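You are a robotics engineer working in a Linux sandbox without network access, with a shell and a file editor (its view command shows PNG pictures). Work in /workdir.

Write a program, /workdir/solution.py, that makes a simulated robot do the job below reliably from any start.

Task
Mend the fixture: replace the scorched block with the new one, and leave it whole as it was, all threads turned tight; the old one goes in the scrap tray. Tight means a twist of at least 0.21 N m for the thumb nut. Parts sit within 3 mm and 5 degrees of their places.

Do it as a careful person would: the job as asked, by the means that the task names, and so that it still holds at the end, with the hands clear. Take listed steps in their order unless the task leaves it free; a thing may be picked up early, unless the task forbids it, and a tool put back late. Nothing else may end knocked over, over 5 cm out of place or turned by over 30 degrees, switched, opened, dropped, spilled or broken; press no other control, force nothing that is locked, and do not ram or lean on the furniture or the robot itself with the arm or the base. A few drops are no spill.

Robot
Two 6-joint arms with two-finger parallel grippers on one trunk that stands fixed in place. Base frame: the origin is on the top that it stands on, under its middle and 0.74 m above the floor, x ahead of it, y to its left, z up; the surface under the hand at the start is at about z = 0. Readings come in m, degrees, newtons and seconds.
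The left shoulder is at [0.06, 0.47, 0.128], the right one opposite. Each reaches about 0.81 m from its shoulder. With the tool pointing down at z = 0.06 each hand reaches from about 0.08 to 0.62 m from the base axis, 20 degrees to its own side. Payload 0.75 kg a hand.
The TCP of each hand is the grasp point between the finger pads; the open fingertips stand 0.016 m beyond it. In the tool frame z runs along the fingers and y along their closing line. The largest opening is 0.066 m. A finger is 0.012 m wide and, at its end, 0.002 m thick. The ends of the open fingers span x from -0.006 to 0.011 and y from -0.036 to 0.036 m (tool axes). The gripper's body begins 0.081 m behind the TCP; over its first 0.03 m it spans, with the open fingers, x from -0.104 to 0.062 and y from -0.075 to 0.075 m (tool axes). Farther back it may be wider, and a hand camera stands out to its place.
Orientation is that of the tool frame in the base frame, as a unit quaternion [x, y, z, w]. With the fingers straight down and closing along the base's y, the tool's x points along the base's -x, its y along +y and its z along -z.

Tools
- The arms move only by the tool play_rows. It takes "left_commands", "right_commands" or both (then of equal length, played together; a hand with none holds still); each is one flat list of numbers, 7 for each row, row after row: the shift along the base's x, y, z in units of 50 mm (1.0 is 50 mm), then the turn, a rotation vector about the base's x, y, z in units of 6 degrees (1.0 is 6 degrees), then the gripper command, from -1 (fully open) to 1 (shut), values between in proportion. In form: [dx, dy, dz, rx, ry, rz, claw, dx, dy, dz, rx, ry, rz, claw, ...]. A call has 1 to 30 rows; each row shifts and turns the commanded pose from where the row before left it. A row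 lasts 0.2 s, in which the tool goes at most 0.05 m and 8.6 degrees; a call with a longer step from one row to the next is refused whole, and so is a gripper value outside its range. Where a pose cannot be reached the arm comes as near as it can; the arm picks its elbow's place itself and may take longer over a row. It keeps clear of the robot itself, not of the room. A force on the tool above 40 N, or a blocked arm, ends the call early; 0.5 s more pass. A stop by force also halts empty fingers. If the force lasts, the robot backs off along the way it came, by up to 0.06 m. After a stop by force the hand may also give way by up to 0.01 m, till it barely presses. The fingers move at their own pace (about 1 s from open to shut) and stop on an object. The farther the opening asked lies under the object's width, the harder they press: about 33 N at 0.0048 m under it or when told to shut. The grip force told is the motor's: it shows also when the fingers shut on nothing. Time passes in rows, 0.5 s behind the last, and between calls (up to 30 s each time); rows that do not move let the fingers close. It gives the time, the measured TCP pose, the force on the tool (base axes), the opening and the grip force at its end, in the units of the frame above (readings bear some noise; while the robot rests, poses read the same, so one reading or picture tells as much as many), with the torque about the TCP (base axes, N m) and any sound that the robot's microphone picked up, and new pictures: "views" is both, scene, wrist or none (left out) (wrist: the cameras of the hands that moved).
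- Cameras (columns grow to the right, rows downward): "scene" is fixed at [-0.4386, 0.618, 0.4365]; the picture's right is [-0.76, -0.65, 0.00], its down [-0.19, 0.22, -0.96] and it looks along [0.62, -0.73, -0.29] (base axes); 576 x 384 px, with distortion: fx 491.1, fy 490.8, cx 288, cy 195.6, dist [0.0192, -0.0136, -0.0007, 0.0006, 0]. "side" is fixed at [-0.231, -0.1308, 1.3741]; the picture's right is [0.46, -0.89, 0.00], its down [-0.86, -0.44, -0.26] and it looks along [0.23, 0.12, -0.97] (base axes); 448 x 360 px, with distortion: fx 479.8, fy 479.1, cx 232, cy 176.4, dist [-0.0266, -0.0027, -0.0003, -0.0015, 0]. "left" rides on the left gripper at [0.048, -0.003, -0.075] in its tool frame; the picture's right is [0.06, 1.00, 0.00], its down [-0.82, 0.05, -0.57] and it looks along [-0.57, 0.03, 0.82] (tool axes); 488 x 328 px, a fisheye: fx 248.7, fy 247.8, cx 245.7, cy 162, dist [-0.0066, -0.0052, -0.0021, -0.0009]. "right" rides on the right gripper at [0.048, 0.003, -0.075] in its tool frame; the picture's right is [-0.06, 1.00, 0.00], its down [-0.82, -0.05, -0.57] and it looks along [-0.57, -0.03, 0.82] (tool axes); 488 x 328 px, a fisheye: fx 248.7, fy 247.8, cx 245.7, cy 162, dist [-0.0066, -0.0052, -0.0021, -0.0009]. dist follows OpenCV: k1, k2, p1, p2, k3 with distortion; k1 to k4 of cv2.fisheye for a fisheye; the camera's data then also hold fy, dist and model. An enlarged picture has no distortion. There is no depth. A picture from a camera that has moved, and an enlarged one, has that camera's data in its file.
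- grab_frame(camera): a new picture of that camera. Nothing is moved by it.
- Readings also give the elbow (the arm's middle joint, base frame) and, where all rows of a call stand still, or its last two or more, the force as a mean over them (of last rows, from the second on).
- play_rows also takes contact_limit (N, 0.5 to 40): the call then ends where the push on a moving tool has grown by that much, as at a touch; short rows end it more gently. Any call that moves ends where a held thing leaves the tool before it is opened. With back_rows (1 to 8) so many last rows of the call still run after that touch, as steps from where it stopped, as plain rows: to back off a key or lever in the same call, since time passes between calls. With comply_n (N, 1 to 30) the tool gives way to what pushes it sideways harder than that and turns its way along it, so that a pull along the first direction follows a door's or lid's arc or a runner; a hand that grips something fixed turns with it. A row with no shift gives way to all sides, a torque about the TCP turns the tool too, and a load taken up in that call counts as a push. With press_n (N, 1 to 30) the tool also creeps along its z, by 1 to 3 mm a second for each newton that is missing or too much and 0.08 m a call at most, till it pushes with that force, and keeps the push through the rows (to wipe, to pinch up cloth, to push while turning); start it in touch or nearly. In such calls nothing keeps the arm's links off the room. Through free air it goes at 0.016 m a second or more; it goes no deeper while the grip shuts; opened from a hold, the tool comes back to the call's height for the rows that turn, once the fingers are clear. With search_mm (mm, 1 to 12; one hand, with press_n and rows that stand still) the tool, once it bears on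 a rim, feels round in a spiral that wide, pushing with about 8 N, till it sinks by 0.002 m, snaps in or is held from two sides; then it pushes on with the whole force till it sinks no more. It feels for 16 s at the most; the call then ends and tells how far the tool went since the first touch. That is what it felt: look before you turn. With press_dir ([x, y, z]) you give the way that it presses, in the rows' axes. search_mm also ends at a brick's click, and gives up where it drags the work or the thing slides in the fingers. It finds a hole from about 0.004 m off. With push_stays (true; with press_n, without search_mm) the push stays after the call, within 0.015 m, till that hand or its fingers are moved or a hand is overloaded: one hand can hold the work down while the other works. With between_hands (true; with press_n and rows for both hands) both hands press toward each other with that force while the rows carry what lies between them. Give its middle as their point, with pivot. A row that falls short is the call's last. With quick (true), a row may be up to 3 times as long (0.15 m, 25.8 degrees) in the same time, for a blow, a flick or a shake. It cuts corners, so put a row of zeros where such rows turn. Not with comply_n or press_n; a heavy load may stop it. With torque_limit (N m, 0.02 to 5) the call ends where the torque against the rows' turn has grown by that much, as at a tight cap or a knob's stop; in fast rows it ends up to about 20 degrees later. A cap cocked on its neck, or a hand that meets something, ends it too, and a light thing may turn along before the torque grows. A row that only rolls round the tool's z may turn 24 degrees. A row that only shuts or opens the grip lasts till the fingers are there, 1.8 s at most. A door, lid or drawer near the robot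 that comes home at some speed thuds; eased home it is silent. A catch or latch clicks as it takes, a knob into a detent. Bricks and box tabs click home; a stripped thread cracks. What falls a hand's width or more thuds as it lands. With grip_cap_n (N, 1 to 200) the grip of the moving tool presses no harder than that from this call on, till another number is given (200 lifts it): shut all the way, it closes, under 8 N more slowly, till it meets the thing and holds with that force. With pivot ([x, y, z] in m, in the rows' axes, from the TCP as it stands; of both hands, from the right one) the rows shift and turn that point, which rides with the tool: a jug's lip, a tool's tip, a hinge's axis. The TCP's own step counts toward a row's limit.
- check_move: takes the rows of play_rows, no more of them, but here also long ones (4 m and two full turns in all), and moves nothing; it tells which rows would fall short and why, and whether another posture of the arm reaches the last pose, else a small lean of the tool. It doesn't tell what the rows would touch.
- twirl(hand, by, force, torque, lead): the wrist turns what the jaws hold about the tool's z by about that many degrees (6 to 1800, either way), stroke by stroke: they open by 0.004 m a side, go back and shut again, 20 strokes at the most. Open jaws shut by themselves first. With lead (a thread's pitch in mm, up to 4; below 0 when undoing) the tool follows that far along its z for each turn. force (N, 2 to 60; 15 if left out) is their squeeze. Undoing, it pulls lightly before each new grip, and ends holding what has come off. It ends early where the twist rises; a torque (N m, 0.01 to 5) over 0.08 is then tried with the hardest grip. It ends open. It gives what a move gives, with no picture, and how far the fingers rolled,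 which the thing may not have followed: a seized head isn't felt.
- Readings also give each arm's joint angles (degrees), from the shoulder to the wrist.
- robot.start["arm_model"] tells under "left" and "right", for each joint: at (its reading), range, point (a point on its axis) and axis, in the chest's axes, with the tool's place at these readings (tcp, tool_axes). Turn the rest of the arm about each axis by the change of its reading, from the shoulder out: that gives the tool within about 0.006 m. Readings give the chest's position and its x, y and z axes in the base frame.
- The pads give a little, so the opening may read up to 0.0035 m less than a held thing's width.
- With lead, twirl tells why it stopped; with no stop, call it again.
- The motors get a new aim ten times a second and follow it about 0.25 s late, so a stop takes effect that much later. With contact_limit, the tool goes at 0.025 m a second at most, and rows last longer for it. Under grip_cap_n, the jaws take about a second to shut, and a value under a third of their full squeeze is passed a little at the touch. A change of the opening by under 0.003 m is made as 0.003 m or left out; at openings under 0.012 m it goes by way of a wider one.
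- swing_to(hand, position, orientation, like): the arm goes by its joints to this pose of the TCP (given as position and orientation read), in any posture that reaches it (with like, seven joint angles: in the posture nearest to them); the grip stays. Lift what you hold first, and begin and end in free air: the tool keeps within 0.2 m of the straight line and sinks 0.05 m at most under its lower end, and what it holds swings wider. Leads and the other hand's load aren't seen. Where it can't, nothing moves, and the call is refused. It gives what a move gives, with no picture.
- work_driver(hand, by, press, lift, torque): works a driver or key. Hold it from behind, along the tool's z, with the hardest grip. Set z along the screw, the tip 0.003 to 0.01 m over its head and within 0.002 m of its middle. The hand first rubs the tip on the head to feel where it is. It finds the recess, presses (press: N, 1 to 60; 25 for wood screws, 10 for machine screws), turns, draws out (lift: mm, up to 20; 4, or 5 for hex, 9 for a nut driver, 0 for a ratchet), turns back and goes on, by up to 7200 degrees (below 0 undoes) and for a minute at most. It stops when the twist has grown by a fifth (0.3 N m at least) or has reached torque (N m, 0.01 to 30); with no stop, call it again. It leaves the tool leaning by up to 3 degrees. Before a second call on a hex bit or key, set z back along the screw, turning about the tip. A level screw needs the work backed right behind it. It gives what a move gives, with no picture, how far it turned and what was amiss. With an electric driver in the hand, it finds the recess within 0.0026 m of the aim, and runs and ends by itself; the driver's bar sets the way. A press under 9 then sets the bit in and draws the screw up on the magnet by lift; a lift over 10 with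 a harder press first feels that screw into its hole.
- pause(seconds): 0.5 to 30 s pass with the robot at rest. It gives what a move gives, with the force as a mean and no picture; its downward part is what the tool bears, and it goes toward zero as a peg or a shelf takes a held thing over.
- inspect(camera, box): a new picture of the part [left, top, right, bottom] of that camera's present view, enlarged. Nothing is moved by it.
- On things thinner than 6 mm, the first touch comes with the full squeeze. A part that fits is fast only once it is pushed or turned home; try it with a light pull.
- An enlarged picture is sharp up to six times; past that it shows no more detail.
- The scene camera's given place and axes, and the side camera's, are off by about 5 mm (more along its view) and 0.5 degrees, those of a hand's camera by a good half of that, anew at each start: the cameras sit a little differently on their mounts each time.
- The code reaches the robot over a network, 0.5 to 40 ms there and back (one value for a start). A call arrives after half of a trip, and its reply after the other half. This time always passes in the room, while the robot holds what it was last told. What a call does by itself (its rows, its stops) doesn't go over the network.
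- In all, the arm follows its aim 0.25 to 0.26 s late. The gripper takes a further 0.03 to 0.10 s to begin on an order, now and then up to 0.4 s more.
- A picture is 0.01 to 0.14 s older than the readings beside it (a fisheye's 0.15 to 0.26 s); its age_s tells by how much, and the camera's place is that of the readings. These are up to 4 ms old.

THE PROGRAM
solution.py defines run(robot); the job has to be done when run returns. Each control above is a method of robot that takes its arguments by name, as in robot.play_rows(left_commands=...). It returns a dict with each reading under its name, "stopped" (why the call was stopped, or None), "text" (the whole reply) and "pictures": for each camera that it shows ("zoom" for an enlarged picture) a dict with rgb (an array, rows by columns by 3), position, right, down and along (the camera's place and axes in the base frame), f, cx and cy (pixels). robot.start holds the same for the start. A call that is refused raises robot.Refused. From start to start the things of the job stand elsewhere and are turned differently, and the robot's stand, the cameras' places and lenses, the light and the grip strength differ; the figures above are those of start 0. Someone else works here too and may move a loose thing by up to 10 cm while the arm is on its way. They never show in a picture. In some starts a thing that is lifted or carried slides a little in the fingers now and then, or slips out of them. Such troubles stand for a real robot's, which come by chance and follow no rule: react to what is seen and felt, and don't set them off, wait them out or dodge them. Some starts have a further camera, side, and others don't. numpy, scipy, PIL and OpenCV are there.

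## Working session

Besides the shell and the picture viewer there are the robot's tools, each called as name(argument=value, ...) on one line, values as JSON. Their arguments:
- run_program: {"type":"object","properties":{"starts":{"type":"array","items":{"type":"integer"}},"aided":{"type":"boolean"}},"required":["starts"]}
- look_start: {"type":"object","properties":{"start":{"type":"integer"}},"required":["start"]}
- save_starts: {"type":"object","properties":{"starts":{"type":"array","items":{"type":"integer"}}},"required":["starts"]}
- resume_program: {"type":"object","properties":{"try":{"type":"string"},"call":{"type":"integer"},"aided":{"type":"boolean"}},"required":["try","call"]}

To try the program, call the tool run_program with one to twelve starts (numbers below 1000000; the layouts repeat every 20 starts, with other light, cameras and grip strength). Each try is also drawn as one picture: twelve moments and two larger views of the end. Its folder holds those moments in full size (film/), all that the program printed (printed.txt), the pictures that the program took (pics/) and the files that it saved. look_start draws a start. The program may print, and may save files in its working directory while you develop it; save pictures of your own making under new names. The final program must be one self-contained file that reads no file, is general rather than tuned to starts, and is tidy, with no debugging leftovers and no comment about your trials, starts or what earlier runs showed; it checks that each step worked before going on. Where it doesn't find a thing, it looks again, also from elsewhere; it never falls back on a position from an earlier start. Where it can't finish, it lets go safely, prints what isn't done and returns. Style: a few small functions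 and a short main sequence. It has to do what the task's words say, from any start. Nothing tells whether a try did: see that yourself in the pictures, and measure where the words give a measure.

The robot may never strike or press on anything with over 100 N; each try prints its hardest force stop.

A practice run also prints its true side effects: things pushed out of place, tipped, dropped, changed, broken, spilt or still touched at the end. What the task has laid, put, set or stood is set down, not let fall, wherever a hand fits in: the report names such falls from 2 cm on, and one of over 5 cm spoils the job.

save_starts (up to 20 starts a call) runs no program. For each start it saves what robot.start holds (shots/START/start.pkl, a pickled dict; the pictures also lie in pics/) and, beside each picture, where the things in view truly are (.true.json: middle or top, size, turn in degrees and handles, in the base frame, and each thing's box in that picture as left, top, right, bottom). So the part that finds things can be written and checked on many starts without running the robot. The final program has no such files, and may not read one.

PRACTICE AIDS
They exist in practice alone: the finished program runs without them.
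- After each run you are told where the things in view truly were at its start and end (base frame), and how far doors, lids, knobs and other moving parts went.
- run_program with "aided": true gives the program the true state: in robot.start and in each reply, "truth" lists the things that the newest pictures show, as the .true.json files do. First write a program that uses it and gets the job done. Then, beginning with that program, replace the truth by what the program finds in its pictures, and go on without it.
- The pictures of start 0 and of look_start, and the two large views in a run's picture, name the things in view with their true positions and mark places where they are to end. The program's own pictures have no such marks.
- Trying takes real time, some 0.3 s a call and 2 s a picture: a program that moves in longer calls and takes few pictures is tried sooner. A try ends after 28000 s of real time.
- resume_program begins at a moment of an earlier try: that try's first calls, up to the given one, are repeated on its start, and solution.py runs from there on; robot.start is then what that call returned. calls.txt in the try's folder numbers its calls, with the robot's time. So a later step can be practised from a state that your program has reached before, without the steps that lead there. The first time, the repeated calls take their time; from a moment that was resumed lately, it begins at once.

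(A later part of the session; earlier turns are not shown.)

run_program(starts=[202,204,206,207,209,210,211,212,213,214,215,219], aided=true)

```text
start 202: the program ran to its end; ended at 1176 s after 972 calls; force stops 0; side effects: none; picture: runs/011_start202/film.png
truly, at the start (base frame, m): new block middle [0.299, 0.125, 0.016], turned -11.0 degrees; nest plate middle [0.22, -0.04, 0.073], turned -90.0 degrees; pressure bridge middle [0.22, -0.04, 0.099], turned -90.0 degrees; spacer sleeve middle [0.22, 0.028, 0.09], turned -90.0 degrees; thrust collar middle [0.22, 0.028, 0.121], turned -90.0 degrees; spacer sleeve middle [0.22, -0.108, 0.09], turned -90.0 degrees; thrust collar middle [0.22, -0.108, 0.121], turned -90.0 degrees; thumb nut middle [0.22, 0.028, 0.134], turned -90.0 degrees; thumb nut middle [0.22, -0.108, 0.134], turned -90.0 degrees; scorched block middle [0.22, -0.04, 0.06], turned -90.0 degrees; scrap bin top [0.291, -0.295, 0.004], turned -69.0 degrees; scrap tray middle [0.291, -0.295, 0.023], turned -69.0 degrees; leaflet middle [0.53, -0.076, 0.133], turned -92.0 degrees
truly, at the end (base frame, m): new block middle [0.22, -0.04, 0.06], turned 90.0 degrees; nest plate middle [0.221, -0.039, 0.073], turned -90.0 degrees; pressure bridge middle [0.22, -0.04, 0.099], turned -90.0 degrees; spacer sleeve middle [0.221, 0.028, 0.09], turned -89.0 degrees; thrust collar middle [0.22, 0.028, 0.121], turned -90.0 degrees; spacer sleeve middle [0.22, -0.108, 0.09], turned -90.0 degrees; thrust collar middle [0.22, -0.108, 0.121], turned -90.0 degrees; thumb nut middle [0.22, 0.028, 0.134], turned 0.0 degrees; thumb nut middle [0.22, -0.108, 0.134], turned 12.0 degrees; scorched block middle [0.292, -0.294, 0.02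], turned -159.0 degrees; scrap bin top [0.291, -0.295, 0.004], turned -69.0 degrees; scrap tray middle [0.291, -0.295, 0.023], turned -69.0 degrees
real 2281 s

start 204: the program ran to its end; ended at 323 s after 228 calls; force stops 0; side effects: none; picture: runs/011_start204/film.png
truly, at the start (base frame, m): new block middle [0.162, 0.212, 0.016], turned 123.0 degrees; nest plate middle [0.17, 0.01, 0.073], turned -90.0 degrees; pressure bridge middle [0.17, 0.01, 0.099], turned -90.0 degrees; spacer sleeve middle [0.17, 0.078, 0.09], turned -90.0 degrees; thrust collar middle [0.17, 0.078, 0.121], turned -90.0 degrees; spacer sleeve middle [0.17, -0.058, 0.09], turned -90.0 degrees; thrust collar middle [0.17, -0.058, 0.121], turned -90.0 degrees; thumb nut middle [0.17, 0.078, 0.134], turned -90.0 degrees; thumb nut middle [0.17, -0.058, 0.134], turned -90.0 degrees; scorched block middle [0.17, 0.01, 0.06], turned -90.0 degrees; scrap bin top [0.228, -0.249, 0.004], turned -71.0 degrees; leaflet middle [0.459, 0.034, 0.133], turned -92.0 degrees; scrap tray middle [0.228, -0.249, 0.023], turned -71.0 degrees
truly, at the end (base frame, m): new block middle [0.162, 0.212, 0.016], turned 123.0 degrees; nest plate middle [0.17, 0.01, 0.074], turned -90.0 degrees; pressure bridge middle [0.17, 0.01, 0.099], turned -90.0 degrees; spacer sleeve middle [0.17, 0.078, 0.09], turned -90.0 degrees; thrust collar middle [0.17, 0.078, 0.122], turned -90.0 degrees; spacer sleeve middle [0.17, -0.058, 0.09], turned -90.0 degrees; thrust collar middle [0.07, -0.232, 0.005], turned -91.0 degrees; thumb nut middle [0.051, 0.169, 0.009], turned 42.0 degrees; thumb nut middle [0.051, -0.161, 0.009], turned 80.0 degrees; scorched block middle [0.17, 0.01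, 0.061], turned -90.0 degrees; scrap bin top [0.228, -0.249, 0.004], turned -71.0 degrees; scrap tray middle [0.228, -0.249, 0.023], turned -71.0 degrees
Trying again: the fingers have missed the collar
Trying again: the fingers have missed the collar
Trying again: the fingers have missed the collar
Not done: too many mishaps with the collar
real 614 s

start 206: the program ran to its end; ended at 714 s after 573 calls; force stops 0; side effects: none; picture: runs/011_start206/film.png
truly, at the start (base frame, m): new block middle [0.127, 0.26, 0.016], turned 149.0 degrees; nest plate middle [0.22, 0.06, 0.073], turned -90.0 degrees; pressure bridge middle [0.22, 0.06, 0.099], turned -90.0 degrees; spacer sleeve middle [0.22, 0.128, 0.09], turned -90.0 degrees; thrust collar middle [0.22, 0.128, 0.121], turned -90.0 degrees; spacer sleeve middle [0.22, -0.008, 0.09], turned -90.0 degrees; thrust collar middle [0.22, -0.008, 0.121], turned -90.0 degrees; thumb nut middle [0.22, 0.128, 0.134], turned -90.0 degrees; thumb nut middle [0.22, -0.008, 0.134], turned -90.0 degrees; scorched block middle [0.22, 0.06, 0.06], turned -90.0 degrees; scrap bin top [0.316, -0.248, 0.004], turned -92.0 degrees; leaflet middle [0.495, 0.108, 0.133], turned -72.0 degrees; scrap tray middle [0.316, -0.248, 0.023], turned -92.0 degrees
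truly, at the end (base frame, m): new block middle [0.22, 0.06, 0.061], turned 90.0 degrees; nest plate middle [0.22, 0.06, 0.074], turned -90.0 degrees; pressure bridge middle [-0.021, 0.178, 0.018], turned -90.0 degrees; spacer sleeve middle [-0.016, 0.356, 0.015], turned -90.0 degrees; thrust collar middle [0.245, 0.269, 0.005], turned -91.0 degrees; spacer sleeve middle [0.22, -0.008, 0.09], turned -90.0 degrees; thrust collar middle [0.093, -0.156, 0.005], turned -89.0 degrees; thumb nut middle [0.076, 0.159, 0.009], turned 43.0 degrees; thumb nut middle [0.183, -0.148, 0.009], turned 87.0 degrees; scorched block middle [0.323, -0.252, 0.02], turned -1.0 degrees; scrap bin top [0.316, -0.247, 0.004], turned -92.0 degrees; scrap tray middle [0.316, -0.247, 0.023], turned -92.0 degrees
Trying again: the fingers have missed the collar
Trying again: the fingers have missed the scorched block
Trying again: the sleeve is not where it was
Trying again: the fingers have missed the sleeve
CRASH .r, name)(**k); s.n += 1; s.t = o.get('t', s.t)
           ~~~~~~~~~~~~^^
Refused: row 1 steps farther than a row can; nothing moved

real 1331 s

start 207: the program ran to its end; ended at 1150 s after 962 calls; force stops 0; side effects: none; picture: runs/011_start207/film.png
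truly, at the start (base frame, m): new block middle [0.191, 0.307, 0.016], turned 81.0 degrees; nest plate middle [0.22, -0.04, 0.073], turned -90.0 degrees; pressure bridge middle [0.22, -0.04, 0.099], turned -90.0 degrees; spacer sleeve middle [0.22, 0.028, 0.09], turned -90.0 degrees; thrust collar middle [0.22, 0.028, 0.121], turned -90.0 degrees; spacer sleeve middle [0.22, -0.108, 0.09], turned -90.0 degrees; thrust collar middle [0.22, -0.108, 0.121], turned -90.0 degrees; thumb nut middle [0.22, 0.028, 0.134], turned -90.0 degrees; thumb nut middle [0.22, -0.108, 0.134], turned -90.0 degrees; scorched block middle [0.22, -0.04, 0.06], turned -90.0 degrees; scrap bin top [0.243, -0.383, 0.004], turned -52.0 degrees; leaflet middle [0.499, 0.09, 0.133], turned -103.0 degrees; scrap tray middle [0.243, -0.383, 0.023], turned -52.0 degrees
truly, at the end (base frame, m): new block middle [0.191, 0.307, 0.016], turned 81.0 degrees; nest plate middle [0.22, -0.04, 0.073], turned -90.0 degrees; pressure bridge middle [0.22, -0.039, 0.099], turned -90.0 degrees; spacer sleeve middle [0.22, 0.028, 0.09], turned -90.0 degrees; thrust collar middle [0.22, 0.028, 0.121], turned -90.0 degrees; spacer sleeve middle [0.22, -0.108, 0.09], turned -90.0 degrees; thrust collar middle [0.22, -0.108, 0.121], turned -90.0 degrees; thumb nut middle [0.22, 0.028, 0.134], turned -36.0 degrees; thumb nut middle [0.22, -0.108, 0.134], turned 26.0 degrees; scorched block middle [0.243, -0.382, 0.02], turned -141.0 degrees; scrap bin top [0.243, -0.383, 0.004], turned -52.0 degrees; scrap tray middle [0.243, -0.383, 0.023], turned -52.0 degrees
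Trying again: something is in the way of the plate
Trying again: the new block is not where it was
Trying again: the collar is not where it was
Trying again: the collar is not where it was
real 2147 s

start 209: the program ran to its end; ended at 305 s after 218 calls; force stops 0; side effects: none; picture: runs/011_start209/film.png
truly, at the start (base frame, m): new block middle [0.276, 0.12, 0.016], turned -103.0 degrees; nest plate middle [0.22, -0.09, 0.073], turned -90.0 degrees; pressure bridge middle [0.22, -0.09, 0.099], turned -90.0 degrees; spacer sleeve middle [0.22, -0.022, 0.09], turned -90.0 degrees; thrust collar middle [0.22, -0.022, 0.121], turned -90.0 degrees; spacer sleeve middle [0.22, -0.158, 0.09], turned -90.0 degrees; thrust collar middle [0.22, -0.158, 0.121], turned -90.0 degrees; thumb nut middle [0.22, -0.022, 0.134], turned -90.0 degrees; thumb nut middle [0.22, -0.158, 0.134], turned -90.0 degrees; scorched block middle [0.22, -0.09, 0.06], turned -90.0 degrees; scrap bin top [0.298, -0.377, 0.004], turned -120.0 degrees; scrap tray middle [0.298, -0.377, 0.023], turned -120.0 degrees; leaflet middle [0.533, -0.001, 0.133], turned -95.0 degrees
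truly, at the end (base frame, m): new block middle [0.276, 0.12, 0.016], turned -103.0 degrees; nest plate middle [0.22, -0.09, 0.074], turned -90.0 degrees; pressure bridge middle [0.22, -0.09, 0.099], turned -90.0 degrees; spacer sleeve middle [0.22, -0.022, 0.09], turned -90.0 degrees; thrust collar middle [0.22, -0.022, 0.122], turned -90.0 degrees; spacer sleeve middle [0.22, -0.158, 0.09], turned -90.0 degrees; thrust collar middle [0.22, -0.158, 0.122], turned -90.0 degrees; thumb nut middle [0.168, 0.121, 0.009], turned 45.0 degrees; thumb nut middle [0.078, -0.167, 0.009], turned 93.0 degrees; scorched block middle [0.22, -0.09, 0.061], turned -90.0 degrees; scrap bin top [0.298, -0.377, 0.004], turned -120.0 degrees; scrap tray middle [0.298, -0.377, 0.023], turned -120.0 degrees
Trying again: the fingers have missed the collar
Trying again: the fingers have missed the collar
Trying again: the fingers have missed the collar
Not done: too many mishaps with the collar
real 565 s

start 210: the program ran to its end; ended at 463 s after 330 calls; force stops 0; side effects: tf plate is still touched; picture: runs/011_start210/film.png
truly, at the start (base frame, m): new block middle [0.187, 0.269, 0.016], turned 125.0 degrees; nest plate middle [0.22, 0.06, 0.073], turned -90.0 degrees; pressure bridge middle [0.22, 0.06, 0.099], turned -90.0 degrees; spacer sleeve middle [0.22, 0.128, 0.09], turned -90.0 degrees; thrust collar middle [0.22, 0.128, 0.121], turned -90.0 degrees; spacer sleeve middle [0.22, -0.008, 0.09], turned -90.0 degrees; thrust collar middle [0.22, -0.008, 0.121], turned -90.0 degrees; thumb nut middle [0.22, 0.128, 0.134], turned -90.0 degrees; thumb nut middle [0.22, -0.008, 0.134], turned -90.0 degrees; scorched block middle [0.22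, 0.06, 0.06], turned -90.0 degrees; scrap bin top [0.216, -0.242, 0.004], turned -63.0 degrees; leaflet middle [0.435, 0.17, 0.133], turned -96.0 degrees; scrap tray middle [0.216, -0.242, 0.023], turned -63.0 degrees
truly, at the end (base frame, m): new block middle [0.187, 0.269, 0.016], turned 125.0 degrees; nest plate middle [0.17, 0.343, 0.292], turned -89.0 degrees; pressure bridge middle [-0.029, 0.171, 0.018], turned -89.0 degrees; spacer sleeve middle [0.07, 0.293, 0.015], turned -89.0 degrees; thrust collar middle [0.083, 0.224, 0.005], turned -89.0 degrees; spacer sleeve middle [0.128, -0.1, 0.015], turned -92.0 degrees; thrust collar middle [0.051, -0.243, 0.005], turned -89.0 degrees; thumb nut middle [0.07, 0.155, 0.009], turned 25.0 degrees; thumb nut middle [0.05, -0.174, 0.009], turned 88.0 degrees; scorched block middle [0.22, 0.06, 0.061], turned -90.0 degrees; scrap bin top [0.216, -0.242, 0.004], turned -63.0 degrees; scrap tray middle [0.216, -0.242, 0.023], turned -63.0 degrees; leaflet middle [0.435, 0.17, 0.133], turned -96.0 degrees
Trying again: something is in the way of the plate
Trying again: something is in the way of the plate
Trying again: something is in the way of the plate
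Not done: too many mishaps with the plate
real 889 s

start 211: the program ran to its end; ended at 605 s after 460 calls; force stops 0; side effects: none; picture: runs/011_start211/film.png
truly, at the start (base frame, m): new block middle [0.238, 0.178, 0.016], turned 61.0 degrees; nest plate middle [0.17, 0.01, 0.073], turned -90.0 degrees; pressure bridge middle [0.17, 0.01, 0.099], turned -90.0 degrees; spacer sleeve middle [0.17, 0.078, 0.09], turned -90.0 degrees; thrust collar middle [0.17, 0.078, 0.121], turned -90.0 degrees; spacer sleeve middle [0.17, -0.058, 0.09], turned -90.0 degrees; thrust collar middle [0.17, -0.058, 0.121], turned -90.0 degrees; thumb nut middle [0.17, 0.078, 0.134], turned -90.0 degrees; thumb nut middle [0.17, -0.058, 0.134], turned -90.0 degrees; scorched block middle [0.17, 0.01, 0.06], turned -90.0 degrees; scrap bin top [0.189, -0.25, 0.004], turned -83.0 degrees; leaflet middle [0.442, -0.041, 0.133], turned -96.0 degrees; scrap tray middle [0.189, -0.25, 0.023], turned -83.0 degrees
truly, at the end (base frame, m): new block middle [0.238, 0.178, 0.016], turned 61.0 degrees; nest plate middle [0.17, 0.01, 0.073], turned -90.0 degrees; pressure bridge middle [-0.054, 0.18, 0.018], turned -90.0 degrees; spacer sleeve middle [0.045, 0.238, 0.015], turned -89.0 degrees; thrust collar middle [0.136, 0.23, 0.005], turned -89.0 degrees; spacer sleeve middle [-0.027, -0.105, 0.015], turned -89.0 degrees; thrust collar middle [0.039, -0.23, 0.005], turned -89.0 degrees; thumb nut middle [0.047, 0.169, 0.009], turned 48.0 degrees; thumb nut middle [0.039, -0.161, 0.009], turned 77.0 degrees; scorched block middle [0.188, -0.245, 0.02], turned -174.0 degrees; scrap bin top [0.19, -0.25, 0.004], turned -83.0 degrees; scrap tray middle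 [0.19, -0.25, 0.023], turned -83.0 degrees
Trying again: the fingers have missed the collar
Trying again: the new block is not where it was
Trying again: the sleeve is not where it was
CRASH .r, name)(**k); s.n += 1; s.t = o.get('t', s.t)
           ~~~~~~~~~~~~^^
Refused: row 1 steps farther than a row can; nothing moved

real 1151 s

start 212: the program ran to its end; ended at 534 s after 395 calls; force stops 0; side effects: none; picture: runs/011_start212/film.png
truly, at the start (base frame, m): new block middle [0.254, 0.192, 0.016], turned 21.0 degrees; nest plate middle [0.22, 0.01, 0.073], turned -90.0 degrees; pressure bridge middle [0.22, 0.01, 0.099], turned -90.0 degrees; spacer sleeve middle [0.22, 0.078, 0.09], turned -90.0 degrees; thrust collar middle [0.22, 0.078, 0.121], turned -90.0 degrees; spacer sleeve middle [0.22, -0.058, 0.09], turned -90.0 degrees; thrust collar middle [0.22, -0.058, 0.121], turned -90.0 degrees; thumb nut middle [0.22, 0.078, 0.134], turned -90.0 degrees; thumb nut middle [0.22, -0.058, 0.134], turned -90.0 degrees; scorched block middle [0.22, 0.01, 0.06], turned -90.0 degrees; scrap bin top [0.294, -0.209, 0.004], turned -106.0 degrees; leaflet middle [0.535, 0.118, 0.133], turned -91.0 degrees; scrap tray middle [0.294, -0.209, 0.023], turned -106.0 degrees
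truly, at the end (base frame, m): new block middle [0.22, 0.01, 0.061], turned 90.0 degrees; nest plate middle [-0.117, 0.21, 0.007], turned -90.0 degrees; pressure bridge middle [0.002, 0.175, 0.018], turned -90.0 degrees; spacer sleeve middle [0.224, 0.287, 0.015], turned -90.0 degrees; thrust collar middle [0.133, 0.236, 0.005], turned -90.0 degrees; spacer sleeve middle [0.013, -0.163, 0.015], turned -90.0 degrees; thrust collar middle [0.132, -0.223, 0.005], turned -90.0 degrees; thumb nut middle [0.103, 0.166, 0.009], turned 37.0 degrees; thumb nut middle [0.102, -0.154, 0.009], turned 85.0 degrees; scorched block middle [0.296, -0.205, 0.02], turned -16.0 degrees; scrap bin top [0.294, -0.209, 0.004], turned -106.0 degrees; scrap tray middle [0.294, -0.209, 0.023], turned -106.0 degrees
Trying again: the plate is not where it was
CRASH .r, name)(**k); s.n += 1; s.t = o.get('t', s.t)
           ~~~~~~~~~~~~^^
Refused: row 1 steps farther than a row can; nothing moved

real 1014 s

start 213: the program ran to its end; ended at 1129 s after 924 calls; force stops 0; side effects: none; picture: runs/011_start213/film.png
truly, at the start (base frame, m): new block middle [0.338, 0.191, 0.016], turned -124.0 degrees; nest plate middle [0.27, 0.01, 0.073], turned -90.0 degrees; pressure bridge middle [0.27, 0.01, 0.099], turned -90.0 degrees; spacer sleeve middle [0.27, 0.078, 0.09], turned -90.0 degrees; thrust collar middle [0.27, 0.078, 0.121], turned -90.0 degrees; spacer sleeve middle [0.27, -0.058, 0.09], turned -90.0 degrees; thrust collar middle [0.27, -0.058, 0.121], turned -90.0 degrees; thumb nut middle [0.27, 0.078, 0.134], turned -90.0 degrees; thumb nut middle [0.27, -0.058, 0.134], turned -90.0 degrees; scorched block middle [0.27, 0.01, 0.06], turned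 -90.0 degrees; scrap bin top [0.224, -0.273, 0.004], turned -82.0 degrees; scrap tray middle [0.224, -0.273, 0.023], turned -82.0 degrees; leaflet middle [0.556, -0.057, 0.133], turned -83.0 degrees
truly, at the end (base frame, m): new block middle [0.338, 0.191, 0.016], turned -124.0 degrees; nest plate middle [0.27, 0.01, 0.073], turned -90.0 degrees; pressure bridge middle [0.27, 0.009, 0.099], turned -90.0 degrees; spacer sleeve middle [0.27, 0.078, 0.09], turned -90.0 degrees; thrust collar middle [0.27, 0.077, 0.121], turned -90.0 degrees; spacer sleeve middle [0.27, -0.058, 0.09], turned -90.0 degrees; thrust collar middle [0.27, -0.058, 0.121], turned -90.0 degrees; thumb nut middle [0.27, 0.078, 0.134], turned -27.0 degrees; thumb nut middle [0.27, -0.058, 0.134], turned 26.0 degrees; scorched block middle [0.231, -0.265, 0.02], turned -172.0 degrees; scrap bin top [0.224, -0.273, 0.004], turned -82.0 degrees; scrap tray middle [0.224, -0.273, 0.023], turned -82.0 degrees
Trying again: the new block is not where it was
real 2118 s

start 214: the program ran to its end; ended at 1127 s after 928 calls; force stops 0; side effects: none; picture: runs/011_start214/film.png
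truly, at the start (base frame, m): new block middle [0.305, 0.245, 0.016], turned -135.0 degrees; nest plate middle [0.22, -0.04, 0.073], turned -90.0 degrees; pressure bridge middle [0.22, -0.04, 0.099], turned -90.0 degrees; spacer sleeve middle [0.22, 0.028, 0.09], turned -90.0 degrees; thrust collar middle [0.22, 0.028, 0.121], turned -90.0 degrees; spacer sleeve middle [0.22, -0.108, 0.09], turned -90.0 degrees; thrust collar middle [0.22, -0.108, 0.121], turned -90.0 degrees; thumb nut middle [0.22, 0.028, 0.134], turned -90.0 degrees; thumb nut middle [0.22, -0.108, 0.134], turned -90.0 degrees; scorched block middle [0.22, -0.04, 0.06], turned -90.0 degrees; scrap bin top [0.249, -0.276, 0.004], turned -61.0 degrees; scrap tray middle [0.249, -0.276, 0.023], turned -61.0 degrees; leaflet middle [0.509, -0.113, 0.133], turned -86.0 degrees
truly, at the end (base frame, m): new block middle [0.22, -0.04, 0.06], turned -90.0 degrees; nest plate middle [0.221, -0.04, 0.073], turned -90.0 degrees; pressure bridge middle [0.22, -0.04, 0.099], turned -90.0 degrees; spacer sleeve middle [0.22, 0.028, 0.09], turned -90.0 degrees; thrust collar middle [0.22, 0.027, 0.121], turned -90.0 degrees; spacer sleeve middle [0.22, -0.108, 0.09], turned -90.0 degrees; thrust collar middle [0.22, -0.107, 0.121], turned -91.0 degrees; thumb nut middle [0.22, 0.028, 0.134], turned 0.0 degrees; thumb nut middle [0.22, -0.108, 0.134], turned 37.0 degrees; scorched block middle [0.252, -0.274, 0.02], turned -150.0 degrees; scrap bin top [0.249, -0.276, 0.004], turned -61.0 degrees; scrap tray middle [0.249, -0.276, 0.023], turned -61.0 degrees
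real 2160 s

start 215: the program ran to its end; ended at 1133 s after 940 calls; force stops 0; side effects: none; picture: runs/011_start215/film.png
truly, at the start (base frame, m): new block middle [0.34, 0.11, 0.016], turned -55.0 degrees; nest plate middle [0.27, -0.04, 0.073], turned -90.0 degrees; pressure bridge middle [0.27, -0.04, 0.099], turned -90.0 degrees; spacer sleeve middle [0.27, 0.028, 0.09], turned -90.0 degrees; thrust collar middle [0.27, 0.028, 0.121], turned -90.0 degrees; spacer sleeve middle [0.27, -0.108, 0.09], turned -90.0 degrees; thrust collar middle [0.27, -0.108, 0.121], turned -90.0 degrees; thumb nut middle [0.27, 0.028, 0.134], turned -90.0 degrees; thumb nut middle [0.27, -0.108, 0.134], turned -90.0 degrees; scorched block middle [0.27, -0.04, 0.06], turned -90.0 degrees; scrap bin top [0.242, -0.33, 0.004], turned -72.0 degrees; scrap tray middle [0.242, -0.33, 0.023], turned -72.0 degrees; leaflet middle [0.562, 0.0, 0.133], turned -76.0 degrees
truly, at the end (base frame, m): new block middle [0.27, -0.04, 0.06], turned -90.0 degrees; nest plate middle [0.271, -0.039, 0.073], turned -90.0 degrees; pressure bridge middle [0.27, -0.04, 0.099], turned -90.0 degrees; spacer sleeve middle [0.27, 0.028, 0.09], turned -90.0 degrees; thrust collar middle [0.271, 0.027, 0.122], turned -91.0 degrees; spacer sleeve middle [0.27, -0.108, 0.09], turned -90.0 degrees; thrust collar middle [0.271, -0.108, 0.121], turned -91.0 degrees; thumb nut middle [0.269, 0.028, 0.135], turned 41.0 degrees; thumb nut middle [0.27, -0.108, 0.134], turned 13.0 degrees; scorched block middle [0.243, -0.33, 0.02], turned -161.0 degrees; scrap bin top [0.242, -0.33, 0.004], turned -72.0 degrees; scrap tray middle [0.242, -0.33, 0.023], turned -72.0 degrees
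Trying again: the fingers have missed the nut
Trying again: the nut is not on its seat
Trying again: the nut is not to be found
CRASH .r, name)(**k); s.n += 1; s.t = o.get('t', s.t)
           ~~~~~~~~~~~~^^
Refused: row 1 steps farther than a row can; nothing moved

real 2110 s

start 219: the program ran to its end; ended at 582 s after 452 calls; force stops 0; side effects: none; picture: runs/011_start219/film.png
truly, at the start (base frame, m): new block middle [0.276, 0.316, 0.016], turned -58.0 degrees; nest plate middle [0.22, 0.06, 0.073], turned -90.0 degrees; pressure bridge middle [0.22, 0.06, 0.099], turned -90.0 degrees; spacer sleeve middle [0.22, 0.128, 0.09], turned -90.0 degrees; thrust collar middle [0.22, 0.128, 0.121], turned -90.0 degrees; spacer sleeve middle [0.22, -0.008, 0.09], turned -90.0 degrees; thrust collar middle [0.22, -0.008, 0.121], turned -90.0 degrees; thumb nut middle [0.22, 0.128, 0.134], turned -90.0 degrees; thumb nut middle [0.22, -0.008, 0.134], turned -90.0 degrees; scorched block middle [0.22, 0.06, 0.06], turned -90.0 degrees; scrap bin top [0.187, -0.234, 0.004], turned -126.0 degrees; leaflet middle [0.496, 0.09, 0.133], turned -84.0 degrees; scrap tray middle [0.187, -0.234, 0.023], turned -126.0 degrees
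truly, at the end (base frame, m): new block middle [0.276, 0.316, 0.016], turned -58.0 degrees; nest plate middle [0.039, 0.255, 0.007], turned -90.0 degrees; pressure bridge middle [-0.031, 0.172, 0.018], turned -89.0 degrees; spacer sleeve middle [0.168, 0.297, 0.015], turned -89.0 degrees; thrust collar middle [0.099, 0.227, 0.005], turned -90.0 degrees; spacer sleeve middle [0.114, -0.092, 0.015], turned -89.0 degrees; thrust collar middle [-0.046, -0.164, 0.005], turned -89.0 degrees; thumb nut middle [0.07, 0.156, 0.009], turned -34.0 degrees; thumb nut middle [0.044, -0.163, 0.009], turned 88.0 degrees; scorched block middle [0.18, 0.054, 0.065], turned -90.0 degrees; scrap bin top [0.187, -0.234, 0.004], turned -126.0 degrees; scrap tray middle [0.187, -0.234, 0.023], turned -126.0 degrees
Trying again: the left arm was stopped (stopped in row 7 (left hand): the held thing left the tool; the commanded pose is now the measured one)
Trying again: the fingers have missed the collar
Trying again: the right arm was stopped (stopped in row 7 (right hand): the held thing left the tool; the commanded pose is now the measured one)
Trying again: the fixture does not look as it should
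Trying again: the fixture does not look as it should
Not done: too many mishaps with the scorched block
real 1102 s
```

```bash
cd /workdir; ls; ls p; wc -l p/*.py; cat p/a_geo.py p/b_model.py
```

```text
ba0.py
ba1.py
build.py
col.py
dev.py
lib0.py
lib1.py
mont.py
ov.py
p
p009
pics
plot.py
runs
shots
solution.py
src
start0
t1.py
t10.py
t11.py
t12.py
t13.py
t14.py
t15.py
t16.py
t2.py
t3.py
t5.py
t6.py
t7.py
t8.py
t9.py
tmp
a_geo.py
b_model.py
c_vis.py
d_arm.py
e_job.py
z_dev.py
   80 p/a_geo.py
  108 p/b_model.py
  179 p/c_vis.py
  248 p/d_arm.py
  303 p/e_job.py
   58 p/z_dev.py
  976 total
"""Mend the test fixture: strip it, swap the scorched block for the new one, build it up again.

The motors' readings are only roughly true. So each hand works out where it is, and where the
parts are, by fitting a model of the parts to the edges that its own camera sees.
Poses are 4 x 4 matrices in metres; the shapes of the parts are given in millimetres.
"""
import cv2
import numpy as np
from numpy.linalg import inv, norm, solve
from scipy.spatial import ConvexHull
from scipy.spatial.transform import Rotation

MM = 1e-3


class Mishap(Exception):
    """A step has not worked."""


# ---------------------------------------------------------------- poses

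def pose(place=(0, 0, 0), axes=np.eye(3)):
    T = np.eye(4)
    T[:3, 3], T[:3, :3] = place, axes
    return T


def turn(vector):
    return cv2.Rodrigues(np.asarray(vector, float))[0]


def yaw(degrees):
    return turn([0, 0, np.radians(degrees)])


def heading(T):
    return np.degrees(np.arctan2(T[1, 0], T[0, 0]))


def raised(T, by):
    return pose([0, 0, by]) @ T


def at_height(T, z):
    return raised(T, z - T[2, 3])


def flat(T):
    """The same pose, standing level on the table."""
    return pose([T[0, 3], T[1, 3], 0], yaw(heading(T)))


def gap(A, B):
    """The shift and the rotation vector that lead from pose A to pose B."""
    return np.r_[B[:3, 3] - A[:3, 3], Rotation.from_matrix(B[:3, :3] @ A[:3, :3].T).as_rotvec()]


def nudge(d, pivot):
    """The motion that turns by d[3:] about the pivot and shifts by d[:3]."""
    R = turn(d[3:])
    return pose(pivot + d[:3] - R @ pivot, R)


def spread(across, up, tilt, twist):
    """How unsure a pose is, from millimetres and degrees."""
    return np.r_[np.array([across, across, up]) * MM, np.radians([tilt, tilt, twist])] + 1e-6


def carry(T, points):
    return points @ T[:3, :3].T + T[:3, 3]


def unit(v):
    return v / (norm(v, axis=-1, keepdims=True) + 1e-12)


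def grid(xs, ys):
    return np.stack(np.meshgrid(xs, ys, [0.]), -1).reshape(-1, 3)


# ---------------------------------------------------------------- the parts

class Solid:
    """A convex body of one colour. Its marks lie along its edges, 1 mm apart: each holds
    its place, the step to the next one and the normals of the two faces that meet there."""

    def __init__(self, corners, colour):
        P = np.array(corners, float) * MM
        hull = ConvexHull(P)
        faces = hull.equations
        self.colour = np.array(colour, float)
        self.planes = faces[np.unique(faces.round(5), axis=0, return_index=True)[1]]
        self.middle = P.mean(0)
        self.radius = norm(P - self.middle, axis=1).max()
        marks = []
        for (i, k), j in np.ndenumerate(hull.neighbors):
            if j > i and faces[i, :3] @ faces[j, :3] < .9999:
                a, b = P[np.delete(hull.simplices[i], k)]
                n = int(np.ceil(norm(b - a) / MM))
                marks += [[a + (b - a) * (m + .5) / n, (b - a) / n, faces[i, :3], faces[j, :3]]
                          for m in range(n)]
        self.marks = np.array(marks)


def box(hx, hy, z0, z1, colour, x=0, y=0, bevel=0):
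    cuts = np.unique(bevel * (1 - np.eye(3)), axis=0)
    return Solid([(x + i * (hx - a), y + j * (hy - b), z) for a, b, c in cuts
                  for i in SIDES for j in SIDES for z in (z0 + c, z1 - c)], colour)


def disc(r, z0, z1, colour, x=0, y=0, top=None):
    angles = np.linspace(0, 2 * np.pi, 40 if r > 6 else 20, endpoint=False)
    return Solid([(x + q * np.cos(a), y + q * np.sin(a), z)
                  for q, z in ((r, z0), (top or r, z1)) for a in angles], colour)


def both(half):
    return half(-1) + half(1)


SIDES = (-1, 1)
TABLE, DARK, STEEL, WHITE = (160, 161, 162), (88, 88, 92), (165, 162, 158), (200, 199, 193)
GREEN, RED, UNKNOWN = (132, 176, 138), (205, 85, 85), (np.nan,) * 3
POST, POST_TOP, RIM = 68, 139.7, 52.5
SHAPES = {
    "fixture": [box(64.8, 99.8, 0, 42, (110, 138, 148), bevel=4.9),
                box(60.7, 95.7, 42, 45, (120, 118, 115))] + both(lambda s: [
                    box(14.7, 12, 0, 3, (175, 170, 168), y=s * 109.5),
                    disc(4.3, 3, 5, DARK, y=s * 111.9),
                    box(29, 1.85, 45, RIM, DARK, y=s * 39.15),
                    box(1.85, 41, 45, RIM, DARK, x=s * 27.15),
                    disc(8.9, 45, 67, STEEL, y=s * POST),
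                    disc(4, 67, 118, UNKNOWN, y=s * POST),
                    disc(4, 118, 138, STEEL, y=s * POST),
                    disc(4, 138, POST_TOP, STEEL, y=s * POST, top=3)]),
    "scorched block": [box(23, 35, 0, 22, (100, 72, 55), bevel=1)],
    "new block": [box(23, 35, 0, 22, (215, 208, 178), bevel=1)],
    "plate": both(lambda s: [box(6.8, 52.1, 0, 8, GREEN, x=s * 21.2),
                             box(16, 28.5, 0, 8, GREEN, y=s * 55.5),
                             box(20, 2.7, 8, 12, DARK, y=s * 49.4),
                             disc(5, 7, 8.02, (65, 95, 70), y=s * POST)]),
    "sleeve": [disc(9.95, 0, 30, (60, 95, 165)), disc(5.2, 29, 30.02, (30, 42, 76))],
    "bridge": [box(18, 84, 24, 36, WHITE)] + both(lambda s: [
        disc(2.5, 0, 24, UNKNOWN, 11, s * 37, top=4),
        disc(2.5, 0, 24, UNKNOWN, -11, s * 37, top=4),
        disc(5, 35, 36.02, (110, 110, 108), y=s * POST)]),
    "collar": [disc(12.5, 0, 9, (197, 191, 185)), disc(5.2, 8, 9.02, (140, 139, 134))],
    "nut": [disc(15.5, 5, 17, (74, 75, 77)), disc(10, 0, 5, (150, 120, 55)),
            disc(5.2, 16, 17.02, (45, 45, 45))],
    "tray": [box(62, 85, 0, 4, RED)] + both(lambda s: [box(1.5, 85, 0, 45, RED, x=s * 61),
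                                                       box(62.5, 1.5, 0, 45, RED, y=s * 83.5)]),
}
FINGERS = {s: [
    Solid([(x, s * y, 16) for x in (-2.3, 7.7) for y in (0, 1.5)]
          + [(x, s * y, -44) for x in (-24.8, 19.3) for y in (6.2, 28.3)], (55, 55, 55)),
    Solid([(x, s * y, z) for x, inner, z in ((27, 9, -25), (10, 17, -16), (30, 5, -70), (-40, 5, -70))
           for y in (inner, 60)] + [(-26, s * 6, -44), (-26, s * 60, -30)], UNKNOWN)] for s in SIDES}
# The width between the fingers, the TCP's height over the part's foot, and the height of
# that foot when the part first meets the posts or the rim of the pocket.
HANDLING = {"scorched block": (46, 25, RIM), "new block": (46, 25, RIM), "plate": (56, 17, POST_TOP),
            "sleeve": (20, 21, POST_TOP), "bridge": (36, 30, POST_TOP - 24),
            "collar": (25, 17.5, POST_TOP), "nut": (31, 18.5, POST_TOP)}
# The fixture's parts from the bottom up, with the y and z of their seats.
STACK = [("scorched block", 0, 45), ("plate", 0, 67), ("sleeve", -POST, 75), ("sleeve", POST, 75),
         ("bridge", 0, 81), ("collar", POST, 117), ("collar", -POST, 117),
         ("nut", -POST, 126), ("nut", POST, 126)]
# The length of a nut's way on its thread, the wrist's sweep to either side, and the way per stroke.
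TIGHT = .36
THREAD, SWEEP, LEAD = 8 * MM, 155, 1.25 * MM * 310 / 360


class Part:
    """A thing of the job: T is where it is believed to be, seat where it belongs."""

    def __init__(self, name, seat=None, mounted=False):
        self.name, self.seat, self.mounted = name, seat, mounted
        self.T = seat if mounted else None
        self.solids = SHAPES[name]
        self.points = np.concatenate([solid.marks[::4, 0] for solid in self.solids])
        self.size = np.abs(self.points).max(0)
        self.round = name in ("sleeve", "collar", "nut")
        self.width, self.hold, self.entry = np.array(HANDLING.get(name, (0, 0, 0))) * MM


def bodies(parts):
    return [(part.solids, part.T) for part in parts if part.T is not None]
```

```bash
cd /workdir; cat p/c_vis.py
```

```text
# ---------------------------------------------------------------- seeing

class View:
    """A picture without distortion, and the pose T of the camera that took it."""

    def __init__(self, picture, T, gain):
        self.image = (picture["rgb"] * gain).astype("f4")
        self.f, self.centre, self.T = picture["f"], np.array([picture["cx"], picture["cy"]]) - .5, T

    def project(self, points):
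        p = (points - self.T[:3, 3]) @ self.T[:3, :3]
        return self.centre + self.f * p[..., :2] / np.maximum(p[..., 2:], MM)

    def rays(self, uv):
        return unit(np.c_[(uv - self.centre) / self.f, np.ones(len(uv))]) @ self.T[:3, :3].T

    def shows(self, uv):
        return ((uv > 3) & (uv < np.array(self.image.shape[1::-1]) - 4)).all(-1)


def sample(image, uv, border=cv2.BORDER_REPLICATE):
    return cv2.remap(image, uv.astype("f4"), None, cv2.INTER_LINEAR, borderMode=border)


def cast(scene, eye, rays):
    """How far each ray goes into the model, and the colour that it meets."""
    depth, colour = np.full(len(rays), 9.), np.tile(np.array(TABLE, float), (len(rays), 1))
    for solids, T in scene:
        origin, ways = carry(inv(T), eye), rays @ T[:3, :3]
        for solid in solids:
            middle, normals = solid.middle - origin, solid.planes[:, :3]
            k = np.flatnonzero((ways @ middle) ** 2 > middle @ middle - solid.radius ** 2)
            slope = ways[k] @ normals.T + 1e-12
            t = -(normals @ origin + solid.planes[:, 3]) / slope
            enter, leave = np.where(slope < 0, t, -9), np.where(slope > 0, t, 9).min(1)
            face, near = enter.argmax(1), enter.max(1)
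            hit = (near > 0) & (near < leave) & (near < depth[k])
            depth[k[hit]] = near[hit]
            colour[k[hit]] = np.outer(.72 + .28 * normals[face[hit]] @ T[2, :3], solid.colour)
    return depth, colour


def outline(view, movers, others):
    """Points on the visible edges of the movers; for each, the way across the edge in the
    picture, the change of colour expected along that way, and whose edge it is."""
    marks = [np.concatenate([s.marks for s in solids]) @ T[:3, :3].T + np.outer([1, 0, 0, 0], T[:3, 3])
             for solids, T in movers]
    owner = np.repeat(np.arange(len(marks)), [len(m) for m in marks])
    X, step, n1, n2 = np.concatenate(marks).transpose(1, 0, 2)
    eye, uv = view.T[:3, 3], view.project(X)
    front1, front2 = ((eye - X) * n1).sum(1) > 0, ((eye - X) * n2).sum(1) > 0
    along = view.project(X + step) - uv
    edge = ((front1 != front2) | front1 & ((n1 * n2).sum(1) < .6)) & view.shows(uv)
    k = np.flatnonzero(np.diff(np.cumsum(edge * norm(along, axis=1)) // 3, prepend=0))
    across = unit(along[k])[:, ::-1] * [1, -1]
    beside = np.vstack([uv[k] + d * across for d in (0, .1, -.1, 1.5, -1.5)])
    depth, colour = cast(movers + others, eye, view.rays(beside))
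    c = colour.reshape(5, -1, 3)
    jump = c[1] - c[2]
    alone = norm(c[3] - c[1], axis=1) + norm(c[4] - c[2], axis=1) + 1 < .4 * norm(jump, axis=1)
    good = alone & (depth[:len(k)] > norm(X[k] - eye, axis=1) - .3 * MM)
    return X[k][good], across[good], jump[good], owner[k][good]


def edginess(change, jump):
    """How much a change of colour looks like the expected one. Shadows and shine may reverse the
    brightness, so the right hue counts alone, and so does any change between similar greys."""
    grey = jump.mean(-1, keepdims=True)
    hue = jump - grey
    doubt = 1 - np.abs(grey[..., 0]) / 90 - norm(hue, axis=-1) / 20
    otherwise = np.where(doubt > 0, doubt * norm(change, axis=-1), (change * unit(hue)).sum(-1))
    return np.maximum((change * unit(grey + 3 * hue)).sum(-1), otherwise)


def find_edges(view, uv, across, jump, reach):
    """How many pixels from each point its edge really lies, and how much to trust that."""
    s = np.arange(-reach - 1, reach + 1.1, .5)
    lines = uv[:, None] + s[:, None] * across[:, None]
    profile = sum(sample(view.image, lines + k * across[:, None, ::-1] * [1, -1]) for k in (-1, 0, 1)) / 3
    g = edginess(profile[:, 3:] - profile[:, :-3], jump[:, None])
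    s, before, here, after = s[1:-4] + .75, g[:, :-2], g[:, 1:-1], g[:, 2:]
    peak = (here > before) & (here >= after)
    k = (peak * np.minimum(here, 50) * np.exp(-.7 * (s / reach) ** 2)).argmax(1)
    a, b, c, found = (v[np.arange(len(k)), k] for v in (before, here, after, peak))
    found &= b > np.maximum(6, .08 * norm(jump, axis=1))
    return s[k] + .25 * np.clip((a - c) / (a - 2 * b + c - 1e-6), -1, 1), found * np.minimum(b / 30, 1)


def flow(view, points, pivot):
    """How the points move in the picture under each of the six small motions about the pivot."""
    moved = [view.project(carry(nudge(d * 1e-5, pivot), points)) for d in np.eye(6)]
    return (np.stack(moved, -1) - view.project(points)[..., None]) / 1e-5


def rough_fit(view, edges, pivot, sigma):
    """Search by ever narrower random draws for the motion that lays the edges on the picture."""
    rng = np.random.default_rng(0)
    some = rng.permutation(len(edges[0]))[:250]
    X, across, jump, _ = (v[some] for v in edges)
    uv, J, d, cov = view.project(X), flow(view, X, pivot), np.zeros(6), np.diag(1.5 * sigma ** 2)
    for _ in range(9):
        blur = np.sqrt(np.einsum("nik,kl,nil->", J, cov, J) / max(len(X), 1))
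        if blur < 1.5:
            break
        w = np.clip(blur / 4, 1.5, 6)
        draws = np.vstack([d, rng.multivariate_normal(d, cov, 600)])
        image, at = cv2.GaussianBlur(view.image, (0, 0), w / 2), uv + (J @ draws.T).transpose(2, 0, 1)
        change = sample(image, at + w * across) - sample(image, at - w * across)
        match = edginess(change, jump) / np.sqrt((change ** 2 + .16 * jump ** 2).sum(-1) + 400)
        best = draws[np.argsort(.004 * ((draws / sigma) ** 2).sum(1) - match.mean(1))[:20]]
        d, cov = best[:3].mean(0), .8 * np.cov(best.T) + .15 * cov
    return d


def fit(view, movers, others, pivot, sigma):
    """The motion that brings the movers to where the picture shows them, and the share of their
    edges that then match. All but the first may also shift a little by themselves."""
    sigmas = np.concatenate([sigma] + [spread(.3, .15, 0, .2)] * (len(movers) - 1))
    d = np.zeros((len(movers), 6))
    d[0] = rough_fit(view, outline(view, movers, others), pivot, sigma)
    for reach in (5, 3, 2):
        moved = [(solids, nudge(d[0], pivot) @ nudge(d[i] * (i > 0), T[:3, 3]) @ T)
                 for i, (solids, T) in enumerate(movers)]
        X, across, jump, owner = outline(view, moved, others)
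        if len(X) < 12:
            return np.eye(4), 0.
        pivots = [pivot + d[0, :3]] + [T[:3, 3] for _, T in moved[1:]]
        A = np.hstack([np.einsum("ni,nik,n->nk", across, flow(view, X, p), (owner == i) | (i == 0))
                       for i, p in enumerate(pivots)])
        offset, trust = find_edges(view, view.project(X), across, jump, reach)
        step = np.zeros(d.size)
        for tolerance in np.geomspace(reach, reach / 4, 5):
            W = A.T * trust / (1 + ((offset - A @ step) / tolerance) ** 2) ** 2
            step = solve(W @ A + np.diag(sigmas ** -2), W @ offset - d.ravel() / sigmas ** 2)
        d += step.reshape(-1, 6)
    view.__dict__.setdefault('last', []).append((view.project(X) + across * (A @ step)[:, None], offset - A @ step, trust))  #D
    return nudge(d[0], pivot), np.mean((trust > 0) & (np.abs(offset - A @ step) < 1))


def tint(rgb):
    """Colours as brightness and hue, measured from the table's."""
    return np.log((rgb + 15) / np.add(TABLE, 15)) @ np.array([[.33, 2, 0], [.33, -2, -2], [.33, 0, 2]])


def likeness(view, tints, scene, aims, shifts):
    """How alike the picture and the model look round the aims, for each shift of the model."""
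    eye = view.T[:3, 3]
    rays = unit(aims - eye)
    depth, colour = cast(scene, eye, rays)
    points = eye + rays * np.minimum(depth, np.abs(eye[2] / rays[:, 2]))[:, None]
    seen = sample(tints, view.project(points + shifts[:, None]), cv2.BORDER_CONSTANT)
    seen, wanted = (v - v.mean(-2, keepdims=True) for v in (seen, np.nan_to_num(tint(colour))))
    return 2 * (seen * wanted).sum((1, 2)) / ((seen ** 2).sum((1, 2)) + (wanted ** 2).sum() + 1e-6)


def likely_places(view, shape, size, turns, screens):
    """Up to three poses on the table at which the picture looks most like the shape."""
    n = len(view.image)
    rays = view.rays(grid(np.arange(2, n, 4), np.arange(2, n, 4))[:, :2])
    free = (cast(screens, view.T[:3, 3], rays)[0] > 1).reshape(n // 4, -1).astype("u1")
    free = cv2.resize(cv2.erode(free, np.ones((3, 3))), (n, n))
    tints = (tint(cv2.GaussianBlur(view.image, (0, 0), 1)) * free[..., None]).astype("f4")
    aims = np.random.default_rng(0).uniform([-1, -1, 0], 1, (250, 3)) * (1.2 * size + [.006, .006, 0])
    steps = np.linspace(-.04, .04, int(.24 / min(size[0], .03)), endpoint=False)
    shifts, found = grid(steps, steps), []
    for cell in grid(np.arange(-.16, .45, .08), np.arange(-.48, .49, .08)):
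        if view.shows(view.project(cell + shifts)).any() and norm((cell - view.T[:3, 3])[:2]) < .5:
            for R in turns:
                T = pose(cell, R)
                score = likeness(view, tints, [(s, T @ S) for s, S in shape], carry(T, aims), shifts)
                found.append((score.max(), pose(cell + shifts[score.argmax()], R)))
    places = []
    for score, T in sorted(found, key=lambda item: -item[0]):
        if score > .3 and all(norm((T - P)[:3, 3]) > size[0] for P in places):
            if len(places) < 3: note('   cand', mm(T[:3, 3]), round(heading(T)), '%.2f' % score)  #D
            places.append(T)
    return places[:3]
```

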